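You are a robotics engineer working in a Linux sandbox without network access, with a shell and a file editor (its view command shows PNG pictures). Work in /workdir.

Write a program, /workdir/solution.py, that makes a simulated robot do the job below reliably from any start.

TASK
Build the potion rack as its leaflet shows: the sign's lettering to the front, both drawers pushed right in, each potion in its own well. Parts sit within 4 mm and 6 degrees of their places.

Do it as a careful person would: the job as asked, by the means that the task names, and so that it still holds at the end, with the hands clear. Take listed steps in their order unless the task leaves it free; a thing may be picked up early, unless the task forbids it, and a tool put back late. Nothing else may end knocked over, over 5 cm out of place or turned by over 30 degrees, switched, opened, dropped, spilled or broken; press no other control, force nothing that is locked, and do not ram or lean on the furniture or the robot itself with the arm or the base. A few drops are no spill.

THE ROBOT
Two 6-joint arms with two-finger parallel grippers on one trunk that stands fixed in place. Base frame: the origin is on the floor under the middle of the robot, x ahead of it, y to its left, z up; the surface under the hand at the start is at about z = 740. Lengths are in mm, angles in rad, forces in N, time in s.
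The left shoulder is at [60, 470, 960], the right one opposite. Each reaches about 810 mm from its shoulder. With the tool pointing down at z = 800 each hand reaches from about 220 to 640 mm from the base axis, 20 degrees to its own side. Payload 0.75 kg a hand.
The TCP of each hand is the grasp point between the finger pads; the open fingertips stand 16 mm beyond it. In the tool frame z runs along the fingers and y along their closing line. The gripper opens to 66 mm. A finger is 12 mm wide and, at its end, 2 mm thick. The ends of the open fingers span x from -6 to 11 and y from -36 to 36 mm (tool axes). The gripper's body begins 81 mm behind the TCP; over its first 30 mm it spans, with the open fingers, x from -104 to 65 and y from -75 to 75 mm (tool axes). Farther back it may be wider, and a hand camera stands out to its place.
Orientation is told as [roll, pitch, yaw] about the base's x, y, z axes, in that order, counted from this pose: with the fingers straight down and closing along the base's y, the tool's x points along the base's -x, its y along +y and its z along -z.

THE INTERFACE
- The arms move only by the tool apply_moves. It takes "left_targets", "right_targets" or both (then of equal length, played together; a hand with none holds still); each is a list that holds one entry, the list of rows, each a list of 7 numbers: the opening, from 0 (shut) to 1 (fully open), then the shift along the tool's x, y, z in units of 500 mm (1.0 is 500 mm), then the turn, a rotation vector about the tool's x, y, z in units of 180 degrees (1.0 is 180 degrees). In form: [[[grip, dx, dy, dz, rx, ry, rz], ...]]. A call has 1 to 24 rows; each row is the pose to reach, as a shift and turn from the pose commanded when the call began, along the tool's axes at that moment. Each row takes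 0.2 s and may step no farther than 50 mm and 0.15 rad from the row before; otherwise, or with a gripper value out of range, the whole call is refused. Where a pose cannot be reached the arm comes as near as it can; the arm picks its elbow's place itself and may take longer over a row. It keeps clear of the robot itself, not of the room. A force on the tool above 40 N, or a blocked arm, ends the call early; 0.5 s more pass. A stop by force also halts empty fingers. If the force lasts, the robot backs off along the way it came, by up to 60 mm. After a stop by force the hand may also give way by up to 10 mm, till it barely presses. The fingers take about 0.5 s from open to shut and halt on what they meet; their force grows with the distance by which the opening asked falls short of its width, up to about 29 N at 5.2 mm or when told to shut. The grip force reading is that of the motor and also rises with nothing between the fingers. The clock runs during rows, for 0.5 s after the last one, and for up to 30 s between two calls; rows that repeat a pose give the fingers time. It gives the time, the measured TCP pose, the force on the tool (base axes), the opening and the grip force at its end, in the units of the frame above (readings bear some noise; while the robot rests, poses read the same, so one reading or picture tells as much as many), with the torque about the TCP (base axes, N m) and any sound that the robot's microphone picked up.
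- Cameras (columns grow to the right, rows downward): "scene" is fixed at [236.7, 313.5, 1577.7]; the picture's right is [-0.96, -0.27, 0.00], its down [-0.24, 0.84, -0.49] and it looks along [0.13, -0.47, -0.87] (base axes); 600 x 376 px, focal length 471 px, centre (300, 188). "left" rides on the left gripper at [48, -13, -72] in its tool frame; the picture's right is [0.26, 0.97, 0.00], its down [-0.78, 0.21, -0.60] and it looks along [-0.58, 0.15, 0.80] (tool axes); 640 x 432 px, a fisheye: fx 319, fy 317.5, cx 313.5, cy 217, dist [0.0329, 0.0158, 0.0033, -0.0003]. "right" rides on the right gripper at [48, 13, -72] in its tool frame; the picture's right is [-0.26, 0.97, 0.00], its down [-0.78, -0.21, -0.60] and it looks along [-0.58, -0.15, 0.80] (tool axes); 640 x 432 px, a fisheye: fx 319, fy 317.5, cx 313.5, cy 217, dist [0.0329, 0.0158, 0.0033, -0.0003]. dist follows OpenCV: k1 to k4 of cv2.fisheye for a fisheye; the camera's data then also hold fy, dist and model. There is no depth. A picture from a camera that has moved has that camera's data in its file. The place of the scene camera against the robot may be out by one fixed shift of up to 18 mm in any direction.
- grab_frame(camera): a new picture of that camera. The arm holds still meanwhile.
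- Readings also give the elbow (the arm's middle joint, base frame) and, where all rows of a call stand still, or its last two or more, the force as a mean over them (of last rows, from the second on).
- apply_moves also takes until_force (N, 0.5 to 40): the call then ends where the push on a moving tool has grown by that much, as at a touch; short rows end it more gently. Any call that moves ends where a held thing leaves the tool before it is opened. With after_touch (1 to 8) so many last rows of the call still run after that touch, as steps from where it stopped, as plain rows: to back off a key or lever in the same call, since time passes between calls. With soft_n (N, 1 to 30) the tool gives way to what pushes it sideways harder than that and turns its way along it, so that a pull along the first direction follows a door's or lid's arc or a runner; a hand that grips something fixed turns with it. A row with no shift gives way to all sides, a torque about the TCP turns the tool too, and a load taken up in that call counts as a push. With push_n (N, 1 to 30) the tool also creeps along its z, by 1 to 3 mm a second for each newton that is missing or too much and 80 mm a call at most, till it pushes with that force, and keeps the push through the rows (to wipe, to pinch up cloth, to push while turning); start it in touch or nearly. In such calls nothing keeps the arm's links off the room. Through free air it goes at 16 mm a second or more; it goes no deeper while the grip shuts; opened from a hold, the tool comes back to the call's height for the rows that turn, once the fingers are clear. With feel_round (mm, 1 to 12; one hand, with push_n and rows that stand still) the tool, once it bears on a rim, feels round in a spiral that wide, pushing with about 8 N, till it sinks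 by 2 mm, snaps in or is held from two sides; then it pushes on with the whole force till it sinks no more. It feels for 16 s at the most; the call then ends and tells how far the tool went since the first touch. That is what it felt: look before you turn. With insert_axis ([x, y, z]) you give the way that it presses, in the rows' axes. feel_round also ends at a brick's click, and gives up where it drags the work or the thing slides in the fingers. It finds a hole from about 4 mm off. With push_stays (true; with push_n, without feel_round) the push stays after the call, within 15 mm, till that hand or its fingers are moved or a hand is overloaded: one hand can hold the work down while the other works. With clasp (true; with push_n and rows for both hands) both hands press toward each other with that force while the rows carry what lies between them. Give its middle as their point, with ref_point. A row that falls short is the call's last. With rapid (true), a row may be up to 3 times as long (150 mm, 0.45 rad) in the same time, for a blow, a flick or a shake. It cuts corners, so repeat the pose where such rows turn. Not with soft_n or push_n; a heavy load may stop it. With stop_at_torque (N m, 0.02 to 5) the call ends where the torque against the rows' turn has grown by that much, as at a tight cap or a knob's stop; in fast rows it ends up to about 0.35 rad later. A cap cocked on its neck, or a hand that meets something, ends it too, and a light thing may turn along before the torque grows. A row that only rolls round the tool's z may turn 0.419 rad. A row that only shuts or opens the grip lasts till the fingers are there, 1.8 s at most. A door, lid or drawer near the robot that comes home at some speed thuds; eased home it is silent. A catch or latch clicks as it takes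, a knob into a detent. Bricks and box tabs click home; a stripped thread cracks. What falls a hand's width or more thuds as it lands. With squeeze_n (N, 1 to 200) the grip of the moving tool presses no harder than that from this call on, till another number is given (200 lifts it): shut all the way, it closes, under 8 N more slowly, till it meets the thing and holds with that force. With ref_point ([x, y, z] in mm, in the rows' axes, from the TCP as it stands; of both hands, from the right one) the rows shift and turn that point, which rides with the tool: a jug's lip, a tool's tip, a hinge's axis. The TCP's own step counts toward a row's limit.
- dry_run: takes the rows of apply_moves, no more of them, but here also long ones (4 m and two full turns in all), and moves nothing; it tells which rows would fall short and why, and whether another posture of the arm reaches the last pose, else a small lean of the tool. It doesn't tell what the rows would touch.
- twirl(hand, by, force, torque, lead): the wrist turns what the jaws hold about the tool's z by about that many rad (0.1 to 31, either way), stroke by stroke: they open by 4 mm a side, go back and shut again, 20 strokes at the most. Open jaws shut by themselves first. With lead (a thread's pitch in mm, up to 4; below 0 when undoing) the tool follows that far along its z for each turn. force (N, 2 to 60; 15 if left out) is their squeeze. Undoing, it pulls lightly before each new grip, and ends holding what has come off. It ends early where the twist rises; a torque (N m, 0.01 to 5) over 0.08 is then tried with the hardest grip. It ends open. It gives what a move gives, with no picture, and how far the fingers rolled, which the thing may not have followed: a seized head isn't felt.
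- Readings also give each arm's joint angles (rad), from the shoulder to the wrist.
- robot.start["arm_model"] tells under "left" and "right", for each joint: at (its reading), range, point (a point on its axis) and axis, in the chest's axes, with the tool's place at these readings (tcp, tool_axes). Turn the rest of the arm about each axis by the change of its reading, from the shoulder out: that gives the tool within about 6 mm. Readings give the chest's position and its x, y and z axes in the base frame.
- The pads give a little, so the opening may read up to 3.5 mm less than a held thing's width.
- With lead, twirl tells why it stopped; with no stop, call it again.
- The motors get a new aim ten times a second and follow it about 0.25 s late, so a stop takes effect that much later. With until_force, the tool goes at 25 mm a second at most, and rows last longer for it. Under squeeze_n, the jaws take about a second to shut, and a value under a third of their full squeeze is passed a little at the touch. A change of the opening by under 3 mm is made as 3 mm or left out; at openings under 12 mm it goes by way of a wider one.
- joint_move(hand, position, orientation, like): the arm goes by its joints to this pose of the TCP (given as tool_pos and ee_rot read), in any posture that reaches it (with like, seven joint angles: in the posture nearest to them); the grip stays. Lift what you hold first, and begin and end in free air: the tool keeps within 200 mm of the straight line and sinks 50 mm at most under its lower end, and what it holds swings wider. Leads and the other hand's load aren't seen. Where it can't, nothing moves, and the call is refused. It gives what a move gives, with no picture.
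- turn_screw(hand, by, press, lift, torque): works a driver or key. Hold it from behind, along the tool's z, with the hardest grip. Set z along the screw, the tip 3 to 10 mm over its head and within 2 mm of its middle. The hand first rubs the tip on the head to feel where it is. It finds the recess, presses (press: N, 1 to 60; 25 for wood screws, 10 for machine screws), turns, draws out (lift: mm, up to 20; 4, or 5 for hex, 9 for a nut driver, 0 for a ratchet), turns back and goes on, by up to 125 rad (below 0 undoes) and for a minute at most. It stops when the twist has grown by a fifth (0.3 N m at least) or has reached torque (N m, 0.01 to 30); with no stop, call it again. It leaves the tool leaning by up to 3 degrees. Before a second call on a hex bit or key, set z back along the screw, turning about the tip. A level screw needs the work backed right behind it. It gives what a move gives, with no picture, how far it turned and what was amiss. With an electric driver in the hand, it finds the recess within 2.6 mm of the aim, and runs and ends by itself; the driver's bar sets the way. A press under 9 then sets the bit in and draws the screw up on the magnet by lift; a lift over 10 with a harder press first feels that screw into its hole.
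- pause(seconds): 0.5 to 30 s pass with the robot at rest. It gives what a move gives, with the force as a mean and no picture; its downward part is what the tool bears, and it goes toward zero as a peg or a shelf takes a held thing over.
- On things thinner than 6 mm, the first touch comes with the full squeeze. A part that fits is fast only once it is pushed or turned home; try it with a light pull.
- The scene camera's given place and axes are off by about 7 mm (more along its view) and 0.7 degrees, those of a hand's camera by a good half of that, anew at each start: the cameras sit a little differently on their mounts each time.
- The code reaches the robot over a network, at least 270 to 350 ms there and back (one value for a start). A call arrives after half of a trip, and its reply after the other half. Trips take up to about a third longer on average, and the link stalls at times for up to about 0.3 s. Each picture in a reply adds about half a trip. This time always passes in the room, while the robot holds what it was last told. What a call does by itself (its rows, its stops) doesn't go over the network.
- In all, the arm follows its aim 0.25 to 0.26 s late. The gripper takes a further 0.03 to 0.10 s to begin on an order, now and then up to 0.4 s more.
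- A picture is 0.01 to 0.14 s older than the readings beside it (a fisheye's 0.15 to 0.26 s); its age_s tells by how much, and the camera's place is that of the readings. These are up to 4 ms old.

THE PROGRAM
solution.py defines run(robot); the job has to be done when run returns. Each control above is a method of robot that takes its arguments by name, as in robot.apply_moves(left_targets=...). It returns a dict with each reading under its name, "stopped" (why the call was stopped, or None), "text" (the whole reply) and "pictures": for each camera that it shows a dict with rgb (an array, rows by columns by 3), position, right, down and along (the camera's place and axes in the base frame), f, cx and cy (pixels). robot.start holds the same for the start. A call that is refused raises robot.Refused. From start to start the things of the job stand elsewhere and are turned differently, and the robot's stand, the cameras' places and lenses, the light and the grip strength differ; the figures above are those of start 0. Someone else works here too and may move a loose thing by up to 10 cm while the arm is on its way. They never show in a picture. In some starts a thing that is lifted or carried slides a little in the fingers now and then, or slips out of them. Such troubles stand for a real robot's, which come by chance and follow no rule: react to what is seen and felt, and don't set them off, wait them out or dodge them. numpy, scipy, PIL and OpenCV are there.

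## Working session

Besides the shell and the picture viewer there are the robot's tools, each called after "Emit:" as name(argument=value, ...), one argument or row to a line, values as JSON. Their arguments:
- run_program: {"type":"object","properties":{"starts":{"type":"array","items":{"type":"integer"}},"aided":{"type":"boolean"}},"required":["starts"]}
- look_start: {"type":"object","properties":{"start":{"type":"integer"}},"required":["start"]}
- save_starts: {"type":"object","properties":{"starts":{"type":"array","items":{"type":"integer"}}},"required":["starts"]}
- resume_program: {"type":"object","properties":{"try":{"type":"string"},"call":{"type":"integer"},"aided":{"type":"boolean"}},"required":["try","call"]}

Start 0 reads:
time_s: 0.0
left_tool_pos: [336.9, 107.0, 1002.2]
left_ee_rot: [0.007, 0.009, -0.002]
left_wrist_force: [0.5, -0.1, 0.4]
left_moment: [0.02, -0.02, 0.01]
left_width: 66.0
left_finger_force: 0.0
left_joint angles: [0.918, 0.353, 0.0, 1.281, 0.003, 1.518, 0.915]
left_elbow: [157.0, 342.8, 1220.9]
right_tool_pos: [315.6, -160.8, 1040.2]
right_ee_rot: [-0.011, 0.005, 0.002]
right_wrist_force: [0.1, 0.0, 0.1]
right_moment: [0.02, 0.0, -0.02]
right_width: 66.0
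right_finger_force: 0.0
right_joint angles: [0.881, 0.148, 0.0, 1.449, -0.002, 1.555, 0.878]
right_elbow: [126.0, -390.1, 1248.0]
chest position: [-0.1, -0.1, 960.0]
chest axes: [[1.0, 0.0004, 0.0], [-0.0004, 1.0, 0.0], [0.0, 0.0, 1.0]]
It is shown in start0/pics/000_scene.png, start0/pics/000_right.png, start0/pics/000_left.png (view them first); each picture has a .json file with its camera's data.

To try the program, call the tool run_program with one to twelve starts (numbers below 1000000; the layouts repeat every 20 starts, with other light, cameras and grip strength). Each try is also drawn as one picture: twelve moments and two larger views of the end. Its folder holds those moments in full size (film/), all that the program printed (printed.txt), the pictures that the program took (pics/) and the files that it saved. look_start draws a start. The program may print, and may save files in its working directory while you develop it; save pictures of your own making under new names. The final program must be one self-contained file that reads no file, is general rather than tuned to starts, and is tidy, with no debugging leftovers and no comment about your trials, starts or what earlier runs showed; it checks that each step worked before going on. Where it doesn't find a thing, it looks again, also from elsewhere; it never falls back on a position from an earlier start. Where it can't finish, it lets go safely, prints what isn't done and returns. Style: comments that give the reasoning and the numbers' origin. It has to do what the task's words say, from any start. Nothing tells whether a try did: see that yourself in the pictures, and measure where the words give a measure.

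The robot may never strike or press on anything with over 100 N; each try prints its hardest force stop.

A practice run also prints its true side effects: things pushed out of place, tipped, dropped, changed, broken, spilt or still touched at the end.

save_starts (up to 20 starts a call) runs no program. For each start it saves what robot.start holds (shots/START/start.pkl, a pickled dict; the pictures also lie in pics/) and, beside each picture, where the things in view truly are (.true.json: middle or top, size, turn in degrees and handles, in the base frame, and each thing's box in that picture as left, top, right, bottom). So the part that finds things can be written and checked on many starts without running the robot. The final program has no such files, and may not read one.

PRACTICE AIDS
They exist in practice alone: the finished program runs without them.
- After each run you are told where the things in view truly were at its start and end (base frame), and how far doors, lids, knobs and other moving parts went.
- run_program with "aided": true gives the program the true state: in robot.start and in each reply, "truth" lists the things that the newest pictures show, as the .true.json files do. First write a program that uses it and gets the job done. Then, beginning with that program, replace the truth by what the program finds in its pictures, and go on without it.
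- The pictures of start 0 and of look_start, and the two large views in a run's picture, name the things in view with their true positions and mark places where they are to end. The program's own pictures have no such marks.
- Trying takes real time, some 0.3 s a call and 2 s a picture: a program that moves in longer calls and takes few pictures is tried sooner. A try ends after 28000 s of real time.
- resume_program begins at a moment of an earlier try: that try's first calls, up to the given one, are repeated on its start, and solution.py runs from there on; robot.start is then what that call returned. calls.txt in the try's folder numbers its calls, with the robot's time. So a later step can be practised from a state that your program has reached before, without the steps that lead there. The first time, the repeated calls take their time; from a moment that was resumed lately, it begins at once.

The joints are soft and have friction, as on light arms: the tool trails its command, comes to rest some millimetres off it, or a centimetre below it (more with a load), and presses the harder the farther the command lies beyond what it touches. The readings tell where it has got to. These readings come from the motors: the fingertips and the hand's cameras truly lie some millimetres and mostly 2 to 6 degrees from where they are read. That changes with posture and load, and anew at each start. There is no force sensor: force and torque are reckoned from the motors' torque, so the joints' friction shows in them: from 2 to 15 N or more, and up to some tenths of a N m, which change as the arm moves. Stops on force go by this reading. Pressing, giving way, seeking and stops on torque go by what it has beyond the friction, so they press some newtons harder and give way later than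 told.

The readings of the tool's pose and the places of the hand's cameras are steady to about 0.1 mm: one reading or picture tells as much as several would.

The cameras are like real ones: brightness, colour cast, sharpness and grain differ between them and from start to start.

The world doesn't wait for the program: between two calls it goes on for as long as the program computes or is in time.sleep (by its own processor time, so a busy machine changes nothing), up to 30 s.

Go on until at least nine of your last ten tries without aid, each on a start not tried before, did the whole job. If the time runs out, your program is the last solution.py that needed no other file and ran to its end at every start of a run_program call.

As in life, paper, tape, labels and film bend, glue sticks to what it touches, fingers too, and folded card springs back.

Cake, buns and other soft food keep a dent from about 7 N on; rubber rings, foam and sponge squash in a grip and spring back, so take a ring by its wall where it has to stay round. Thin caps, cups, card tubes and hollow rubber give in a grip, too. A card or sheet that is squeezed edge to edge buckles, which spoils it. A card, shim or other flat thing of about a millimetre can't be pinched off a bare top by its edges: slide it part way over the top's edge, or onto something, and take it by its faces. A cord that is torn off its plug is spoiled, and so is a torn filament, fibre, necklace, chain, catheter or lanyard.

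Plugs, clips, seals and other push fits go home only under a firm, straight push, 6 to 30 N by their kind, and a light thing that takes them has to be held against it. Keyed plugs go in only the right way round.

```bash
cd /workdir; ls -laR . | head -60; cat start0/pics/*.json; nproc; free -g; python3 -c "import cv2, scipy, numpy; print(cv2.__version__, scipy.__version__, numpy.__version__)"; pip list 2>/dev/null
```

```text
.:
total 16
drwxr-xr-x  4 agent agent 4096 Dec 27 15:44 .
drwxr-xr-x 22 root  root  4096 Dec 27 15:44 ..
drwxr-xr-x  2 agent agent 4096 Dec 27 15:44 pics
drwxr-xr-x  3 agent agent 4096 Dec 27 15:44 start0

./pics:
total 8
drwxr-xr-x 2 agent agent 4096 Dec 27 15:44 .
drwxr-xr-x 4 agent agent 4096 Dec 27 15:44 ..

./start0:
total 12
drwxr-xr-x 3 agent agent 4096 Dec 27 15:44 .
drwxr-xr-x 4 agent agent 4096 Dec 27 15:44 ..
drwxr-xr-x 2 agent agent 4096 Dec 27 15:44 pics

./start0/pics:
total 1120
drwxr-xr-x 2 agent agent   4096 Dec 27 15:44 .
drwxr-xr-x 3 agent agent   4096 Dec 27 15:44 ..
-rw-r--r-- 1 agent agent    268 Jan  1  1970 000_left.json
-rw-r--r-- 1 agent agent 359005 Jan  1  1970 000_left.png
-rw-r--r-- 1 agent agent    274 Jan  1  1970 000_right.json
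-rw-r--r-- 1 agent agent 394451 Jan  1  1970 000_right.png
-rw-r--r-- 1 agent agent    196 Jan  1  1970 000_scene.json
-rw-r--r-- 1 agent agent 367344 Jan  1  1970 000_scene.png
{"position": [289.1, 93.9, 1074.8], "right": [-0.255, 0.9669, 0.011], "down": [0.781, 0.1992, 0.5919], "along": [0.5701, 0.1595, -0.8059], "f": 319.0, "cx": 313.5, "cy": 217.0, "fy": 317.5, "dist": [0.0329, 0.0158, 0.0033, -0.0003], "model": "fisheye", "age_s": 0.172}{"position": [267.2, -146.8, 1112.1], "right": [0.2543, 0.9671, -0.0093], "down": [0.7794, -0.1992, 0.594], "along": [0.5725, -0.1582, -0.8045], "f": 319.0, "cx": 313.5, "cy": 217.0, "fy": 317.5, "dist": [0.0329, 0.0158, 0.0033, -0.0003], "model": "fisheye", "age_s": 0.233}{"position": [236.7, 313.5, 1577.7], "right": [-0.9617, -0.274, 0.0], "down": [-0.2386, 0.8376, -0.4915], "along": [0.1347, -0.4727, -0.8709], "f": 470.9, "cx": 300.0, "cy": 188.0, "age_s": 0.102}2
               total        used        free      shared  buff/cache   available
Mem:               3           0           3           0           0           3
Swap:              0           0           0
4.12.0 1.16.1 2.3.5
```

View /workdir/start0/pics/000_scene.png

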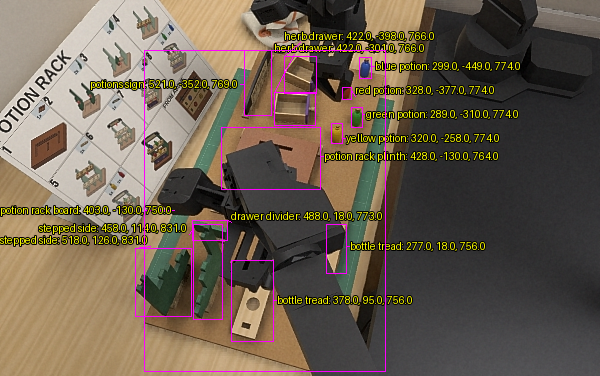

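View /workdir/start0/pics/000_right.png

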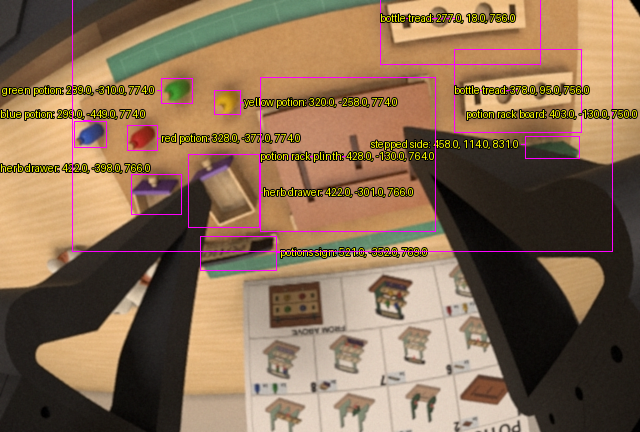

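View /workdir/start0/pics/000_left.png

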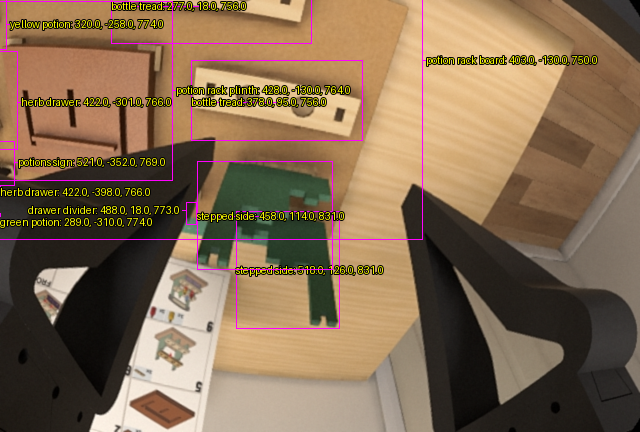

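Emit:
save_starts(
  starts=[0,1,2,3,4,5,6,7,8,9,10,11,12,13,14,15,16,17,18,19],
)

```text
shots/0: start.pkl, pics/000_scene.true.json, pics/000_right.true.json, pics/000_left.true.json
shots/1: start.pkl, pics/000_scene.true.json, pics/000_right.true.json, pics/000_left.true.json
shots/2: start.pkl, pics/000_scene.true.json, pics/000_right.true.json, pics/000_left.true.json
shots/3: start.pkl, pics/000_scene.true.json, pics/000_right.true.json, pics/000_left.true.json
shots/4: start.pkl, pics/000_scene.true.json, pics/000_right.true.json, pics/000_left.true.json
shots/5: start.pkl, pics/000_scene.true.json, pics/000_right.true.json, pics/000_left.true.json
shots/6: start.pkl, pics/000_scene.true.json, pics/000_right.true.json, pics/000_left.true.json
shots/7: start.pkl, pics/000_scene.true.json, pics/000_right.true.json, pics/000_left.true.json
shots/8: start.pkl, pics/000_scene.true.json, pics/000_right.true.json, pics/000_left.true.json
shots/9: start.pkl, pics/000_scene.true.json, pics/000_right.true.json, pics/000_left.true.json
shots/10: start.pkl, pics/000_scene.true.json, pics/000_right.true.json, pics/000_left.true.json
shots/11: start.pkl, pics/000_scene.true.json, pics/000_right.true.json, pics/000_left.true.json
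shots/12: start.pkl, pics/000_scene.true.json, pics/000_right.true.json, pics/000_left.true.json
shots/13: start.pkl, pics/000_scene.true.json, pics/000_right.true.json, pics/000_left.true.json
shots/14: start.pkl, pics/000_scene.true.json, pics/000_right.true.json, pics/000_left.true.json
shots/15: start.pkl, pics/000_scene.true.json, pics/000_right.true.json, pics/000_left.true.json
shots/16: start.pkl, pics/000_scene.true.json, pics/000_right.true.json, pics/000_left.true.json
shots/17: start.pkl, pics/000_scene.true.json, pics/000_right.true.json, pics/000_left.true.json
shots/18: start.pkl, pics/000_scene.true.json, pics/000_right.true.json, pics/000_left.true.json
shots/19: start.pkl, pics/000_scene.true.json, pics/000_right.true.json, pics/000_left.true.json
```

Emit:
look_start(
  start=1,
)

```text
time_s: 0.0
left_tool_pos: [312.4, 167.6, 1063.9]
left_ee_rot: [0.011, 0.009, 0.0]
left_wrist_force: [-0.5, -0.5, -1.1]
left_moment: [0.02, 0.02, 0.04]
left_width: 66.0
left_finger_force: 0.1
left_joint angles: [0.876, 0.126, 0.0, 1.4, 0.0, 1.628, 0.874]
left_elbow: [121.9, 396.2, 1250.0]
right_tool_pos: [331.1, -126.6, 1008.7]
right_ee_rot: [-0.009, 0.007, 0.0]
right_wrist_force: [0.3, 0.2, -0.3]
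right_moment: [0.0, 0.0, 0.0]
right_width: 66.0
right_finger_force: 0.1
right_joint angles: [0.902, 0.283, 0.0, 1.365, 0.0, 1.506, 0.902]
right_elbow: [147.0, -359.1, 1232.2]
chest position: [0.0, 0.1, 960.2]
chest axes: [[1.0, 0.0, 0.0], [0.0, 1.0, 0.0], [0.0, 0.0, 1.0]]
pictures: runs/002_start1/pics/000_scene.png, runs/002_start1/pics/000_right.png, runs/002_start1/pics/000_left.png
```

```bash
cd /workdir; ls -R shots/0 runs; cat shots/0/pics/000_scene.true.json; echo; python3 -c "
import pickle
s=pickle.load(open('shots/0/start.pkl','rb'))
for k,v in s.items():
    if k=='pictures':
        for c,p in v.items(): print(c,{a:(b.shape if hasattr(b,'shape') else b) for a,b in p.items()})
    else: print(k,v)
"
```

```text
runs:
002_start1

runs/002_start1:
pics

runs/002_start1/pics:
000_left.json
000_left.png
000_right.json
000_right.png
000_scene.json
000_scene.png

shots/0:
pics
start.pkl

shots/0/pics:
000_left.json
000_left.png
000_left.true.json
000_right.json
000_right.png
000_right.true.json
000_scene.json
000_scene.png
000_scene.true.json
{"time_s": 0.0, "things": [{"name": "stepped side", "centre": [518.0, 126.0, 831.0], "size": [8.0, 112.0, 164.0], "yaw": 0.0, "tilt": 0, "foot_top_z": [749.0, 913.0], "box": [135, 248, 191, 316]}, {"name": "bottle tread", "centre": [378.0, 95.0, 756.0], "size": [166.0, 42.0, 14.0], "yaw": -90.0, "tilt": 0, "foot_top_z": [749.0, 763.0], "box": [231, 260, 273, 341]}, {"name": "herb drawer", "centre": [422.0, -301.0, 766.0], "size": [57.0, 85.0, 34.0], "yaw": -80.0, "tilt": 0, "foot_top_z": [749.0, 783.0], "box": [274, 92, 315, 125]}, {"name": "stepped side", "centre": [458.0, 114.0, 831.0], "size": [8.0, 112.0, 164.0], "yaw": -180.0, "tilt": 0, "foot_top_z": [749.0, 913.0], "box": [193, 224, 222, 319]}, {"name": "bottle tread",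 "centre": [277.0, 18.0, 756.0], "size": [166.0, 42.0, 14.0], "yaw": -89.0, "tilt": 0, "foot_top_z": [749.0, 763.0], "box": [326, 224, 346, 273]}, {"name": "herb drawer", "centre": [422.0, -398.0, 766.0], "size": [57.0, 85.0, 34.0], "yaw": -105.0, "tilt": 0, "foot_top_z": [749.0, 783.0], "box": [284, 56, 316, 93]}, {"name": "drawer divider", "centre": [488.0, 18.0, 773.0], "size": [8.0, 70.0, 49.0], "yaw": -90.0, "tilt": 0, "foot_top_z": [749.0, 798.0], "box": [192, 220, 227, 240]}, {"name": "potions sign", "centre": [521.0, -352.0, 769.0], "size": [176.0, 6.0, 40.0], "yaw": -90.0, "tilt": 0, "foot_top_z": [749.0, 789.0], "box": [244, 50, 271, 115]}, {"name": "red potion", "centre": [328.0, -377.0, 774.0], "size": [22.0, 22.0, 50.0], "yaw": -90.0, "tilt": 0, "foot_top_z": [749.0, 799.0], "box": [342, 87, 351, 99]}, {"name": "yellow potion", "centre": [320.0, -258.0, 774.0], "size": [22.0, 22.0, 50.0], "yaw": 61.0, "tilt": 0, "foot_top_z": [749.0, 799.0], "box": [331, 123, 342, 143]}, {"name": "blue potion", "centre": [299.0, -449.0, 774.0], "size": [22.0, 22.0, 50.0], "yaw": -69.0, "tilt": 0, "foot_top_z": [749.0, 799.0], "box": [359, 57, 371, 78]}, {"name": "green potion", "centre": [289.0, -310.0, 774.0], "size": [22.0, 22.0, 50.0], "yaw": -13.0, "tilt": 0, "foot_top_z": [749.0, 799.0], "box": [351, 107, 362, 127]}, {"name": "potion rack plinth", "centre": [428.0, -130.0, 764.0], "size": [190.0, 160.0, 30.0], "yaw": -90.0, "tilt": 0, "foot_top_z": [749.0, 779.0], "box": [221, 127, 320, 189]}, {"name": "potion rack board", "centre": [403.0, -130.0, 750.0], "size": [660.0, 300.0, 21.0], "yaw": -90.0, "tilt": 0, "foot_top_z": [740.0, 761.0], "box": [144, 50, 385, 371]}]}
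stopped None
text time_s: 0.0
left_tool_pos: [336.9, 107.0, 1002.2]
left_ee_rot: [0.007, 0.009, -0.002]
left_wrist_force: [0.5, -0.1, 0.4]
left_moment: [0.02, -0.02, 0.01]
left_width: 66.0
left_finger_force: 0.0
left_joint angles: [0.918, 0.353, 0.0, 1.281, 0.003, 1.518, 0.915]
left_elbow: [157.0, 342.8, 1220.9]
right_tool_pos: [315.6, -160.8, 1040.2]
right_ee_rot: [-0.011, 0.005, 0.002]
right_wrist_force: [0.1, 0.0, 0.1]
right_moment: [0.02, 0.0, -0.02]
right_width: 66.0
right_finger_force: 0.0
right_joint angles: [0.881, 0.148, 0.0, 1.449, -0.002, 1.555, 0.878]
right_elbow: [126.0, -390.1, 1248.0]
chest position: [-0.1, -0.1, 960.0]
chest axes: [[1.0, 0.0004, 0.0], [-0.0004, 1.0, 0.0], [0.0, 0.0, 1.0]]
time_s 0.0
left_tool_pos [336.9, 107.0, 1002.2]
left_ee_rot [0.007, 0.009, -0.002]
left_wrist_force [0.5, -0.1, 0.4]
left_moment [0.02, -0.02, 0.01]
left_width 66.0
left_finger_force 0.0
left_joint angles [0.918, 0.353, 0.0, 1.281, 0.003, 1.518, 0.915]
left_elbow [157.0, 342.8, 1220.9]
right_tool_pos [315.6, -160.8, 1040.2]
right_ee_rot [-0.011, 0.005, 0.002]
right_wrist_force [0.1, 0.0, 0.1]
right_moment [0.02, 0.0, -0.02]
right_width 66.0
right_finger_force 0.0
right_joint angles [0.881, 0.148, 0.0, 1.449, -0.002, 1.555, 0.878]
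right_elbow [126.0, -390.1, 1248.0]
chest position [-0.1, -0.1, 960.0]
chest axes [[1.0, 0.0004, 0.0], [-0.0004, 1.0, 0.0], [0.0, 0.0, 1.0]]
scene {'position': (3,), 'right': (3,), 'down': (3,), 'along': (3,), 'f': 470.9, 'cx': 300.0, 'cy': 188.0, 'age_s': 0.102, 'rgb': (376, 600, 3)}
right {'position': (3,), 'right': (3,), 'down': (3,), 'along': (3,), 'f': 319.0, 'cx': 313.5, 'cy': 217.0, 'fy': 317.5, 'dist': (4,), 'model': 'fisheye', 'age_s': 0.233, 'rgb': (432, 640, 3)}
left {'position': (3,), 'right': (3,), 'down': (3,), 'along': (3,), 'f': 319.0, 'cx': 313.5, 'cy': 217.0, 'fy': 317.5, 'dist': (4,), 'model': 'fisheye', 'age_s': 0.172, 'rgb': (432, 640, 3)}
arm_model {'left': {'at': [0.91839, 0.35308, 0.0, 1.28125, 0.00279, 1.51861, 0.91543], 'range': [[-3.05433, 3.05433], [-1.81514, 1.22173], [0.0, 0.0], [0.03491, 3.10669], [-3.05433, 3.05433], [-1.8326, 2.19911], [-3.05433, 3.05433]], 'point': [[60.0, 470.0, -48.1], [60.0, 470.0, 0.0], [60.0, 470.0, 0.0], [156.9, 343.2, 260.9], [278.1, 184.6, 248.2], [338.7, 105.3, 241.9], [337.7, 106.0, 137.1]], 'axis': [[0.0, 0.0, -1.0], [0.7946, 0.6071, 0.0], [0.0, 0.0, 0.0], [0.7946, 0.6071, 0.0], [-0.6059, 0.793, 0.0635], [0.7945, 0.6073, -0.0028], [0.0091, -0.0073, 0.9999]], 'slides': [False, False, False, False, False, False, False], 'tcp': [336.9, 106.7, 42.1], 'tool_axes': [[-1.0, 0.002, 0.0083], [0.002, 1.0, 0.0073], [-0.0083, 0.0073, -0.9999]]}, 'right': {'at': [0.88052, 0.1487, 0.0, 1.44897, -0.0014, 1.55579, 0.87877], 'range': [[-3.05433, 3.05433], [-1.81514, 1.22173], [0.0, 0.0], [0.03491, 3.10669], [-3.05433, 3.05433], [-1.8326, 2.19911], [-3.05433, 3.05433]], 'point': [[60.0, -470.0, -48.0], [60.0, -470.0, 0.0], [60.0, -470.0, 0.0], [125.8, -390.3, 287.9], [253.1, -236.2, 282.5], [316.7, -159.1, 279.8], [316.1, -160.1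, 175.1]], 'axis': [[0.0, 0.0, 1.0], [-0.7711, 0.6367, 0.0], [0.0, 0.0, 0.0], [-0.7711, 0.6367, 0.0], [0.6365, 0.7708, -0.0268], [-0.7711, 0.6367, -0.0013], [-0.0065, -0.01, -0.9999]], 'slides': [False, False, False, False, False, False, False], 'tcp': [315.5, -161.1, 80.1], 'tool_axes': [[-1.0, -0.001, 0.0057], [-0.0011, 1.0, -0.01], [-0.0057, -0.01, -0.9999]]}}
```

View /workdir/runs/002_start1/pics/000_scene.png

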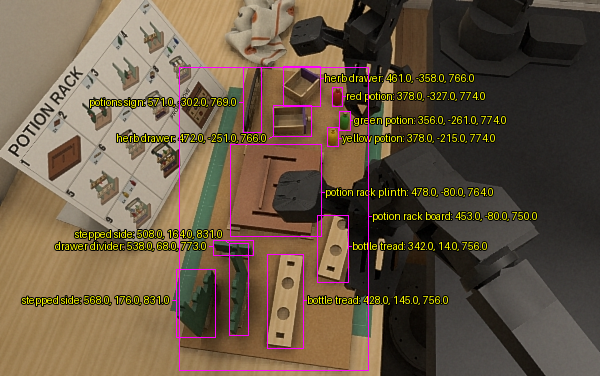

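```bash
cd /workdir; mkdir -p tools tmp; cat > tools/truth.py <<'E'
import json,glob,pickle
for s in range(20):
    th={}
    for c in ['scene','left','right']:
        for t in json.load(open(f'shots/{s}/pics/000_{c}.true.json'))['things']:
            th[(t['name'],tuple(t['centre']))]=t
    print('---',s)
    print('; '.join(f"{k[0].replace('potion rack ','')} {int(k[1][0])},{int(k[1][1])},{int(t['foot_top_z'][0])} y{int(t['yaw'])}" for k,t in sorted(th.items())))
E
python3 tools/truth.py
python3 -c "
import cv2,numpy as np
ims=[cv2.imread(f'shots/{s}/pics/000_scene.png') for s in range(20)]
print([i.shape for i in ims])
for k in range(0,20,9):
    l=ims[k:k+9]
    while len(l)<9: l.append(l[0]*0)
    cv2.imwrite(f'tmp/m{k}.png',np.vstack([np.hstack(l[i:i+3]) for i in (0,3,6)]))
"
```

```text
--- 0
blue potion 299,-449,749 y-69; bottle tread 277,18,749 y-89; bottle tread 378,95,749 y-90; drawer divider 488,18,749 y-90; green potion 289,-310,749 y-13; herb drawer 422,-398,749 y-105; herb drawer 422,-301,749 y-80; board 403,-130,740 y-90; plinth 428,-130,749 y-90; potions sign 521,-352,749 y-90; red potion 328,-377,749 y-90; stepped side 458,114,749 y-180; stepped side 518,126,749 y0; yellow potion 320,-258,749 y61
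--- 1
blue potion 340,-399,749 y-157; bottle tread 342,14,749 y81; bottle tread 428,145,749 y-90; drawer divider 538,68,749 y-90; green potion 356,-261,749 y135; herb drawer 461,-358,749 y-31; herb drawer 472,-251,749 y-80; board 453,-80,740 y-90; plinth 478,-80,749 y-90; potions sign 571,-302,749 y-90; red potion 378,-327,749 y-90; stepped side 508,164,749 y-180; stepped side 568,176,749 y0; yellow potion 378,-215,749 y-90
--- 2
blue potion 340,-444,749 y-166; bottle tread 351,36,749 y93; bottle tread 428,95,749 y-90; drawer divider 538,18,749 y-90; green potion 353,-321,749 y-90; herb drawer 472,-398,749 y-105; herb drawer 472,-301,749 y-80; board 453,-130,740 y-90; plinth 478,-130,749 y-90; potions sign 571,-352,749 y-90; red potion 378,-377,749 y-90; stepped side 508,114,749 y-180; stepped side 568,126,749 y0; yellow potion 378,-265,749 y-90
--- 3
blue potion 365,-299,749 y29; bottle tread 305,161,749 y-84; bottle tread 443,280,749 y-75; drawer divider 538,168,749 y-90; green potion 353,-171,749 y-90; herb drawer 472,-248,749 y-105; herb drawer 472,-151,749 y-80; board 453,20,740 y-90; plinth 478,20,749 y-90; potions sign 571,-202,749 y-90; red potion 378,-227,749 y-90; stepped side 508,264,749 y-180; stepped side 568,276,749 y0; yellow potion 378,-115,749 y-90
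--- 4
blue potion 353,-233,749 y-90; bottle tread 327,231,749 y-112; bottle tread 428,295,749 y-90; green potion 334,-124,749 y-76; herb drawer 472,-198,749 y-105; herb drawer 472,-101,749 y-80; board 453,70,740 y-90; leaflet 734,-14,740 y-90; plinth 478,70,749 y-90; potions sign 571,-152,749 y-90; red potion 378,-177,749 y-90; stepped side 508,314,749 y-180; stepped side 568,326,749 y0; yellow potion 371,-81,749 y-24
--- 5
blue potion 353,-283,749 y-90; bottle tread 324,213,749 y-71; bottle tread 450,245,749 y-94; drawer divider 538,168,749 y-90; green potion 353,-171,749 y-90; herb drawer 472,-248,749 y-105; herb drawer 472,-151,749 y-80; board 453,20,740 y-90; plinth 478,20,749 y-90; potions sign 571,-202,749 y-90; red potion 378,-227,749 y-90; stepped side 508,264,749 y-180; stepped side 568,276,749 y0; yellow potion 378,-115,749 y-90
--- 6
blue potion 418,-268,749 y-179; bottle tread 397,217,749 y98; bottle tread 478,245,749 y-90; drawer divider 588,168,749 y-90; green potion 403,-171,749 y-90; herb drawer 522,-248,749 y-105; herb drawer 522,-151,749 y-80; board 503,20,740 y-90; plinth 528,20,749 y-90; potions sign 621,-202,749 y-90; red potion 428,-227,749 y-90; stepped side 558,264,749 y-180; stepped side 618,276,749 y0; yellow potion 411,-115,749 y18
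--- 7
blue potion 303,-283,749 y-90; bottle tread 300,245,749 y-90; bottle tread 378,245,749 y-90; drawer divider 488,168,749 y-90; green potion 303,-171,749 y-90; herb drawer 422,-248,749 y-105; herb drawer 422,-151,749 y-80; board 403,20,740 y-90; leaflet 687,-77,740 y-84; plinth 428,20,749 y-90; potions sign 521,-202,749 y-90; red potion 328,-227,749 y-90; stepped side 458,264,749 y-180; stepped side 518,276,749 y0; yellow potion 328,-115,749 y-90
--- 8
blue potion 353,-433,749 y-90; bottle tread 317,101,749 y-98; bottle tread 428,95,749 y-90; drawer divider 538,18,749 y-90; green potion 353,-321,749 y-90; herb drawer 472,-398,749 y-105; herb drawer 472,-301,749 y-80; board 453,-130,740 y-90; leaflet 781,-122,740 y-89; plinth 478,-130,749 y-90; potions sign 571,-352,749 y-90; red potion 378,-377,749 y-90; stepped side 508,114,749 y-180; stepped side 568,126,749 y0; yellow potion 397,-289,749 y88
--- 9
blue potion 353,-233,749 y-90; bottle tread 324,251,749 y79; bottle tread 422,339,749 y101; drawer divider 538,218,749 y-90; green potion 353,-121,749 y-90; herb drawer 468,-84,749 y97; herb drawer 472,-198,749 y-105; board 453,70,740 y-90; leaflet 728,136,740 y-87; plinth 478,70,749 y-90; potions sign 571,-152,749 y-90; red potion 378,-177,749 y-90; stepped side 508,314,749 y-180; stepped side 568,326,749 y0; yellow potion 392,-80,749 y-134
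--- 10
blue potion 367,-390,749 y-157; bottle tread 318,74,749 y88; bottle tread 432,170,749 y83; drawer divider 538,68,749 y-90; green potion 353,-271,749 y-90; herb drawer 472,-348,749 y-105; herb drawer 472,-251,749 y-80; board 453,-80,740 y-90; plinth 478,-80,749 y-90; potions sign 571,-302,749 y-90; red potion 391,-321,749 y156; stepped side 508,164,749 y-180; stepped side 568,176,749 y0; yellow potion 378,-215,749 y-90
--- 11
blue potion 303,-333,749 y-90; bottle tread 300,195,749 y-90; bottle tread 376,207,749 y81; drawer divider 488,118,749 y-90; green potion 317,-210,749 y57; herb drawer 422,-298,749 y-105; herb drawer 422,-201,749 y-80; board 403,-30,740 y-90; leaflet 700,52,740 y-90; plinth 428,-30,749 y-90; potions sign 521,-252,749 y-90; red potion 330,-289,749 y-102; stepped side 458,214,749 y-180; stepped side 518,226,749 y0; yellow potion 328,-165,749 y-90
--- 12
blue potion 303,-383,749 y-90; bottle tread 302,164,749 y76; bottle tread 396,115,749 y-104; drawer divider 488,68,749 y-90; green potion 303,-271,749 y-90; herb drawer 422,-348,749 y-105; herb drawer 422,-251,749 y-80; board 403,-80,740 y-90; leaflet 717,28,740 y-98; plinth 428,-80,749 y-90; potions sign 521,-302,749 y-90; red potion 328,-327,749 y-90; stepped side 458,164,749 y-180; stepped side 518,176,749 y0; yellow potion 328,-215,749 y-90
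--- 13
blue potion 285,-247,749 y-62; bottle tread 311,315,749 y-93; bottle tread 378,295,749 y-90; drawer divider 488,218,749 y-90; green potion 303,-121,749 y-90; herb drawer 422,-198,749 y-105; herb drawer 422,-101,749 y-80; board 403,70,740 y-90; plinth 428,70,749 y-90; potions sign 521,-152,749 y-90; red potion 328,-177,749 y-90; stepped side 458,314,749 y-180; stepped side 518,326,749 y0; yellow potion 328,-65,749 y-90
--- 14
blue potion 372,-403,749 y-118; bottle tread 315,65,749 y-104; bottle tread 428,145,749 y-90; drawer divider 538,68,749 y-90; green potion 355,-260,749 y77; herb drawer 472,-348,749 y-105; herb drawer 472,-251,749 y-80; board 453,-80,740 y-90; plinth 478,-80,749 y-90; potions sign 571,-302,749 y-90; red potion 396,-316,749 y97; stepped side 508,164,749 y-180; stepped side 568,176,749 y0; yellow potion 395,-209,749 y-94
--- 15
blue potion 303,-383,749 y-90; bottle tread 300,145,749 y-90; bottle tread 378,145,749 y-90; drawer divider 488,68,749 y-90; green potion 283,-268,749 y-62; herb drawer 422,-348,749 y-105; herb drawer 422,-251,749 y-80; board 403,-80,740 y-90; leaflet 704,29,740 y-91; plinth 428,-80,749 y-90; potions sign 521,-302,749 y-90; red potion 328,-327,749 y-90; stepped side 458,164,749 y-180; stepped side 518,176,749 y0; yellow potion 328,-215,749 y-90
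--- 16
blue potion 303,-333,749 y-90; bottle tread 300,195,749 y-90; bottle tread 387,238,749 y71; drawer divider 488,118,749 y-90; green potion 292,-218,749 y24; herb drawer 414,-299,749 y-160; herb drawer 422,-201,749 y-80; board 403,-30,740 y-90; leaflet 704,-139,740 y-92; plinth 428,-30,749 y-90; potions sign 521,-252,749 y-90; red potion 326,-295,749 y-94; stepped side 458,214,749 y-180; stepped side 518,226,749 y0; yellow potion 332,-152,749 y13
--- 17
blue potion 307,-348,749 y12; bottle tread 300,195,749 y-90; bottle tread 378,195,749 y-90; drawer divider 488,118,749 y-90; green potion 303,-221,749 y-90; herb drawer 410,-319,749 y37; herb drawer 422,-201,749 y-80; board 403,-30,740 y-90; leaflet 723,13,740 y-84; plinth 428,-30,749 y-90; potions sign 521,-252,749 y-90; red potion 328,-277,749 y-90; stepped side 458,214,749 y-180; stepped side 518,226,749 y0; yellow potion 328,-165,749 y-90
--- 18
blue potion 377,-440,749 y86; bottle tread 343,-93,749 y88; bottle tread 428,95,749 y-90; drawer divider 538,18,749 y-90; green potion 363,-317,749 y-157; herb drawer 472,-398,749 y-105; herb drawer 472,-301,749 y-80; board 453,-130,740 y-90; plinth 478,-130,749 y-90; potions sign 571,-352,749 y-90; red potion 378,-377,749 y-90; stepped side 508,114,749 y-180; stepped side 568,126,749 y0; yellow potion 378,-265,749 y-90
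--- 19
blue potion 368,-380,749 y83; bottle tread 321,-152,749 y79; bottle tread 405,188,749 y-44; drawer divider 538,68,749 y-90; green potion 353,-271,749 y-90; herb drawer 472,-348,749 y-105; herb drawer 472,-251,749 y-80; board 453,-80,740 y-90; plinth 478,-80,749 y-90; potions sign 571,-302,749 y-90; red potion 378,-327,749 y-90; stepped side 508,164,749 y-180; stepped side 568,176,749 y0; yellow potion 397,-236,749 y5
[(376, 600, 3), (376, 600, 3), (376, 600, 3), (376, 600, 3), (376, 600, 3), (376, 600, 3), (376, 600, 3), (376, 600, 3), (376, 600, 3), (376, 600, 3), (376, 600, 3), (376, 600, 3), (376, 600, 3), (376, 600, 3), (376, 600, 3), (376, 600, 3), (376, 600, 3), (376, 600, 3), (376, 600, 3), (376, 600, 3)]
```

View /workdir/tmp/m0.png

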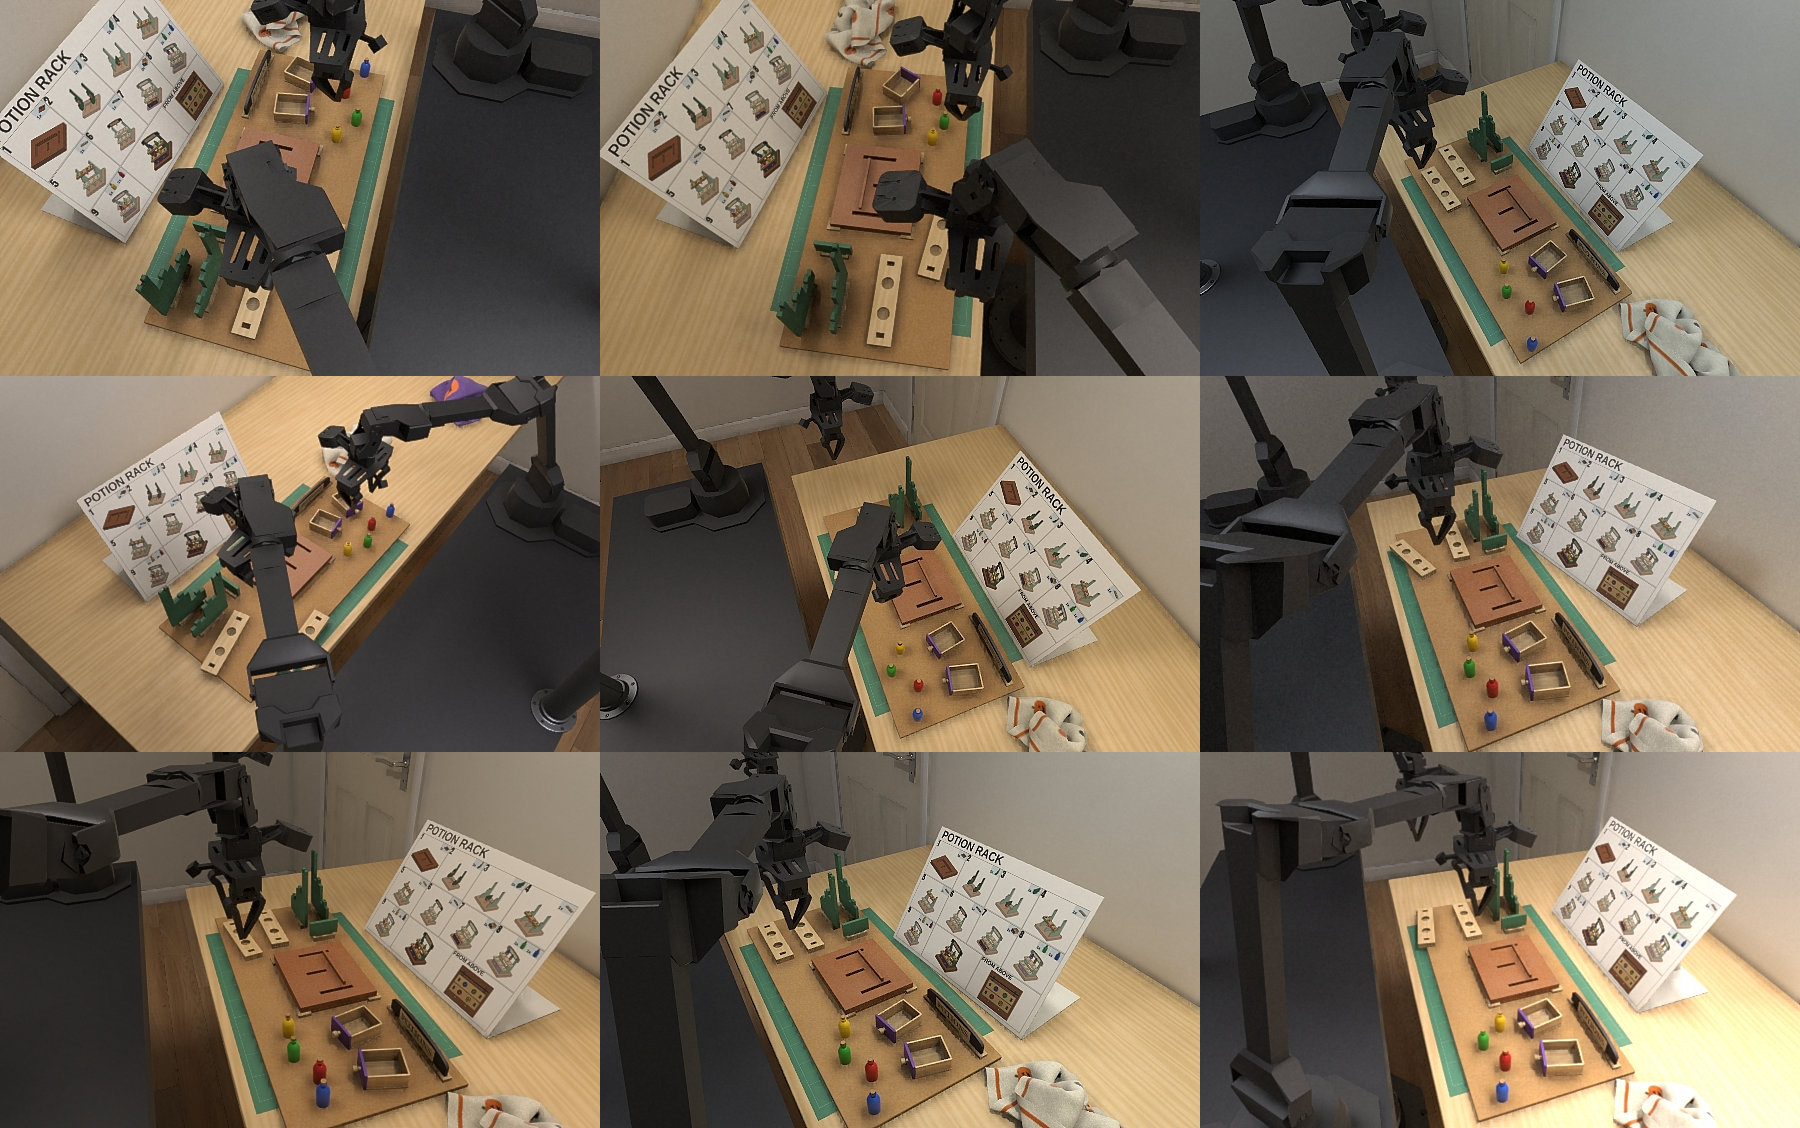

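View /workdir/tmp/m9.png

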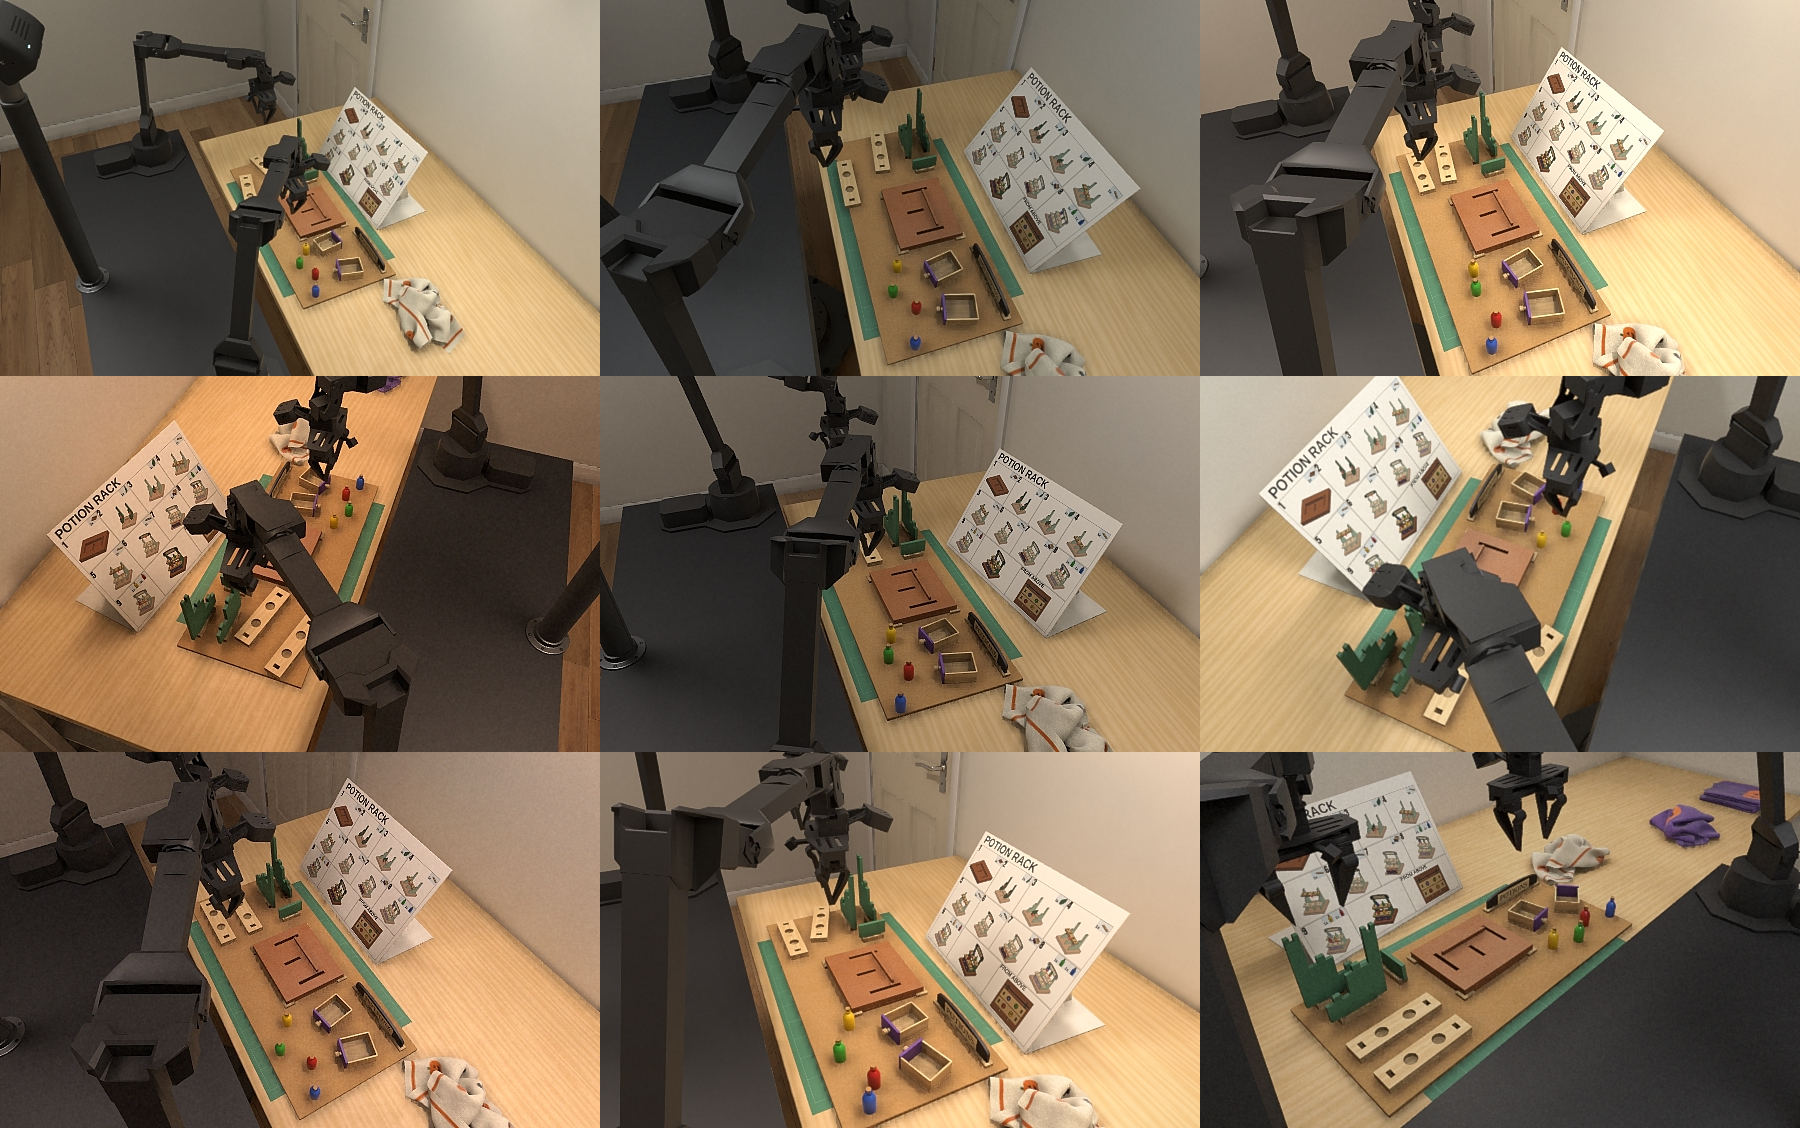

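```bash
cd /workdir; python3 -c "
import pickle,numpy as np
for s in range(20):
    d=pickle.load(open(f'shots/{s}/start.pkl','rb'))
    p=d['pictures']
    print(s,d['left_tool_pos'],d['right_tool_pos'],p['scene']['position'],p['scene']['f'],p['scene']['rgb'].shape,[ (p[c]['f'],p[c]['fy'],p[c]['cx'],p[c]['cy'],list(p[c]['dist'])) for c in ('left',)], d['arm_model']['left']['point'][1],d['chest position'])
"; python3 -c "
import cv2,numpy as np
ims=[cv2.imread(f'/workdir/shots/{s}/pics/000_{c}.png') for s in (4,6,9) for c in ('left','right')]
cv2.imwrite('/workdir/tmp/a.png',np.vstack([np.hstack(ims[i:i+2]) for i in (0,2,4)]))
"
```

```text
0 [336.9, 107.0, 1002.2] [315.6, -160.8, 1040.2] [ 236.7  313.5 1577.7] 470.9 (376, 600, 3) [(319.0, 317.5, 313.5, 217.0, [np.float64(0.0329), np.float64(0.0158), np.float64(0.0033), np.float64(-0.0003)])] [60.0, 470.0, 0.0] [-0.1, -0.1, 960.0]
1 [312.4, 167.6, 1063.9] [331.1, -126.6, 1008.7] [ 368.1  373.9 1578.4] 459.3 (376, 600, 3) [(319.0, 317.5, 313.5, 217.0, [np.float64(0.0329), np.float64(0.0158), np.float64(0.0033), np.float64(-0.0003)])] [60.0, 470.0, 0.0] [0.0, 0.1, 960.2]
2 [279.9, 77.3, 1089.9] [268.3, -110.3, 1067.5] [ 172.7 -632.9 1534.4] 371.7 (376, 600, 3) [(319.0, 317.5, 313.5, 217.0, [np.float64(0.0329), np.float64(0.0158), np.float64(0.0033), np.float64(-0.0003)])] [60.0, 470.0, 0.0] [0.0, 0.0, 960.2]
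3 [346.0, 235.5, 1094.5] [343.0, -86.6, 1018.2] [ -37.1  613.5 1835.9] 516.5 (376, 600, 3) [(319.0, 317.5, 313.5, 217.0, [np.float64(0.0329), np.float64(0.0158), np.float64(0.0033), np.float64(-0.0003)])] [60.0, 470.0, 0.0] [-0.1, -0.0, 960.0]
4 [364.8, 375.7, 1007.8] [353.1, -18.9, 962.6] [ 256.5 -387.3 1600. ] 372.6 (376, 600, 3) [(319.0, 317.5, 313.5, 217.0, [np.float64(0.0329), np.float64(0.0158), np.float64(0.0033), np.float64(-0.0003)])] [60.0, 470.0, 0.0] [-0.0, 0.0, 960.0]
5 [390.9, 361.7, 1048.6] [347.2, -69.7, 1031.1] [ 236.6 -601.2 1399.2] 382.9 (376, 600, 3) [(319.0, 317.5, 313.5, 217.0, [np.float64(0.0329), np.float64(0.0158), np.float64(0.0033), np.float64(-0.0003)])] [60.0, 470.0, 0.0] [-0.0, 0.0, 960.0]
6 [397.1, 305.4, 1031.7] [341.0, -95.1, 992.9] [ 250.8 -663.2 1314.6] 431.9 (376, 600, 3) [(319.0, 317.5, 313.5, 217.0, [np.float64(0.0329), np.float64(0.0158), np.float64(0.0033), np.float64(-0.0003)])] [60.0, 470.0, 0.0] [0.1, 0.1, 959.9]
7 [368.1, 324.3, 1079.3] [287.4, -36.6, 997.9] [ 138.2 -645.6 1367.1] 411.4 (376, 600, 3) [(319.0, 317.5, 313.5, 217.0, [np.float64(0.0329), np.float64(0.0158), np.float64(0.0033), np.float64(-0.0003)])] [60.0, 470.0, 0.0] [-0.1, -0.0, 960.0]
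8 [327.2, 135.7, 1014.9] [381.3, -171.2, 991.2] [ 217.7 -777.1 1368.1] 398.9 (376, 600, 3) [(319.0, 317.5, 313.5, 217.0, [np.float64(0.0329), np.float64(0.0158), np.float64(0.0033), np.float64(-0.0003)])] [60.0, 470.0, 0.0] [-0.1, 0.2, 960.1]
9 [419.5, 331.5, 995.9] [348.9, -57.3, 963.5] [  -39.7 -1036.1  1953. ] 516.5 (376, 600, 3) [(319.0, 317.5, 313.5, 217.0, [np.float64(0.0329), np.float64(0.0158), np.float64(0.0033), np.float64(-0.0003)])] [60.0, 470.0, 0.0] [-0.0, 0.1, 960.2]
10 [374.5, 186.6, 987.7] [273.3, -97.1, 1069.3] [ 274.6 -606.2 1532.7] 370.1 (376, 600, 3) [(319.0, 317.5, 313.5, 217.0, [np.float64(0.0329), np.float64(0.0158), np.float64(0.0033), np.float64(-0.0003)])] [60.0, 470.0, 0.0] [-0.0, -0.1, 960.0]
11 [363.7, 206.0, 1021.0] [285.8, -48.4, 1036.5] [ 200.7 -625.5 1468.6] 384.8 (376, 600, 3) [(319.0, 317.5, 313.5, 217.0, [np.float64(0.0329), np.float64(0.0158), np.float64(0.0033), np.float64(-0.0003)])] [60.0, 470.0, 0.0] [0.2, 0.2, 960.0]
12 [364.1, 206.4, 1041.2] [330.7, -126.7, 1035.1] [ 116.1  709.5 1790.4] 516.5 (376, 600, 3) [(319.0, 317.5, 313.5, 217.0, [np.float64(0.0329), np.float64(0.0158), np.float64(0.0033), np.float64(-0.0003)])] [60.0, 470.0, 0.0] [-0.0, -0.0, 960.1]
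13 [326.9, 365.5, 988.5] [289.0, -19.1, 1000.4] [  82.2 -843.1 1581.1] 516.5 (376, 600, 3) [(319.0, 317.5, 313.5, 217.0, [np.float64(0.0329), np.float64(0.0158), np.float64(0.0033), np.float64(-0.0003)])] [60.0, 470.0, 0.0] [-0.1, 0.0, 960.0]
14 [373.2, 188.8, 991.2] [333.6, -118.5, 1019.6] [ 225.1  389.2 1540.9] 443.1 (376, 600, 3) [(319.0, 317.5, 313.5, 217.0, [np.float64(0.0329), np.float64(0.0158), np.float64(0.0033), np.float64(-0.0003)])] [60.0, 470.0, 0.0] [0.0, 0.0, 960.1]
15 [322.1, 147.8, 1027.2] [273.3, -95.8, 1077.8] [ 165.4 -571.5 1570.9] 381.5 (376, 600, 3) [(319.0, 317.5, 313.5, 217.0, [np.float64(0.0329), np.float64(0.0158), np.float64(0.0033), np.float64(-0.0003)])] [60.0, 470.0, 0.0] [-0.1, 0.1, 960.0]
16 [361.2, 211.9, 1051.2] [347.0, -68.8, 1006.1] [ 176.7 -715.5 1327.4] 413.3 (376, 600, 3) [(319.0, 317.5, 313.5, 217.0, [np.float64(0.0329), np.float64(0.0158), np.float64(0.0033), np.float64(-0.0003)])] [60.0, 470.0, 0.0] [-0.1, -0.0, 960.1]
17 [414.4, 253.5, 1011.7] [342.7, -89.9, 1012.8] [-104.7  468.5 1329.7] 454.1 (376, 600, 3) [(319.0, 317.5, 313.5, 217.0, [np.float64(0.0329), np.float64(0.0158), np.float64(0.0033), np.float64(-0.0003)])] [60.0, 470.0, 0.0] [-0.2, -0.1, 960.1]
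18 [389.6, 151.0, 964.2] [324.5, -143.1, 1051.9] [ 294.1 -818.8 1339.4] 408.4 (376, 600, 3) [(319.0, 317.5, 313.5, 217.0, [np.float64(0.0329), np.float64(0.0158), np.float64(0.0033), np.float64(-0.0003)])] [60.0, 470.0, 0.0] [-0.1, -0.0, 960.2]
19 [368.9, 197.4, 1033.0] [276.2, -87.7, 1053.8] [ 219.7 -734.4 1367. ] 408.9 (376, 600, 3) [(319.0, 317.5, 313.5, 217.0, [np.float64(0.0329), np.float64(0.0158), np.float64(0.0033), np.float64(-0.0003)])] [60.0, 470.0, 0.0] [0.1, 0.1, 960.0]
```

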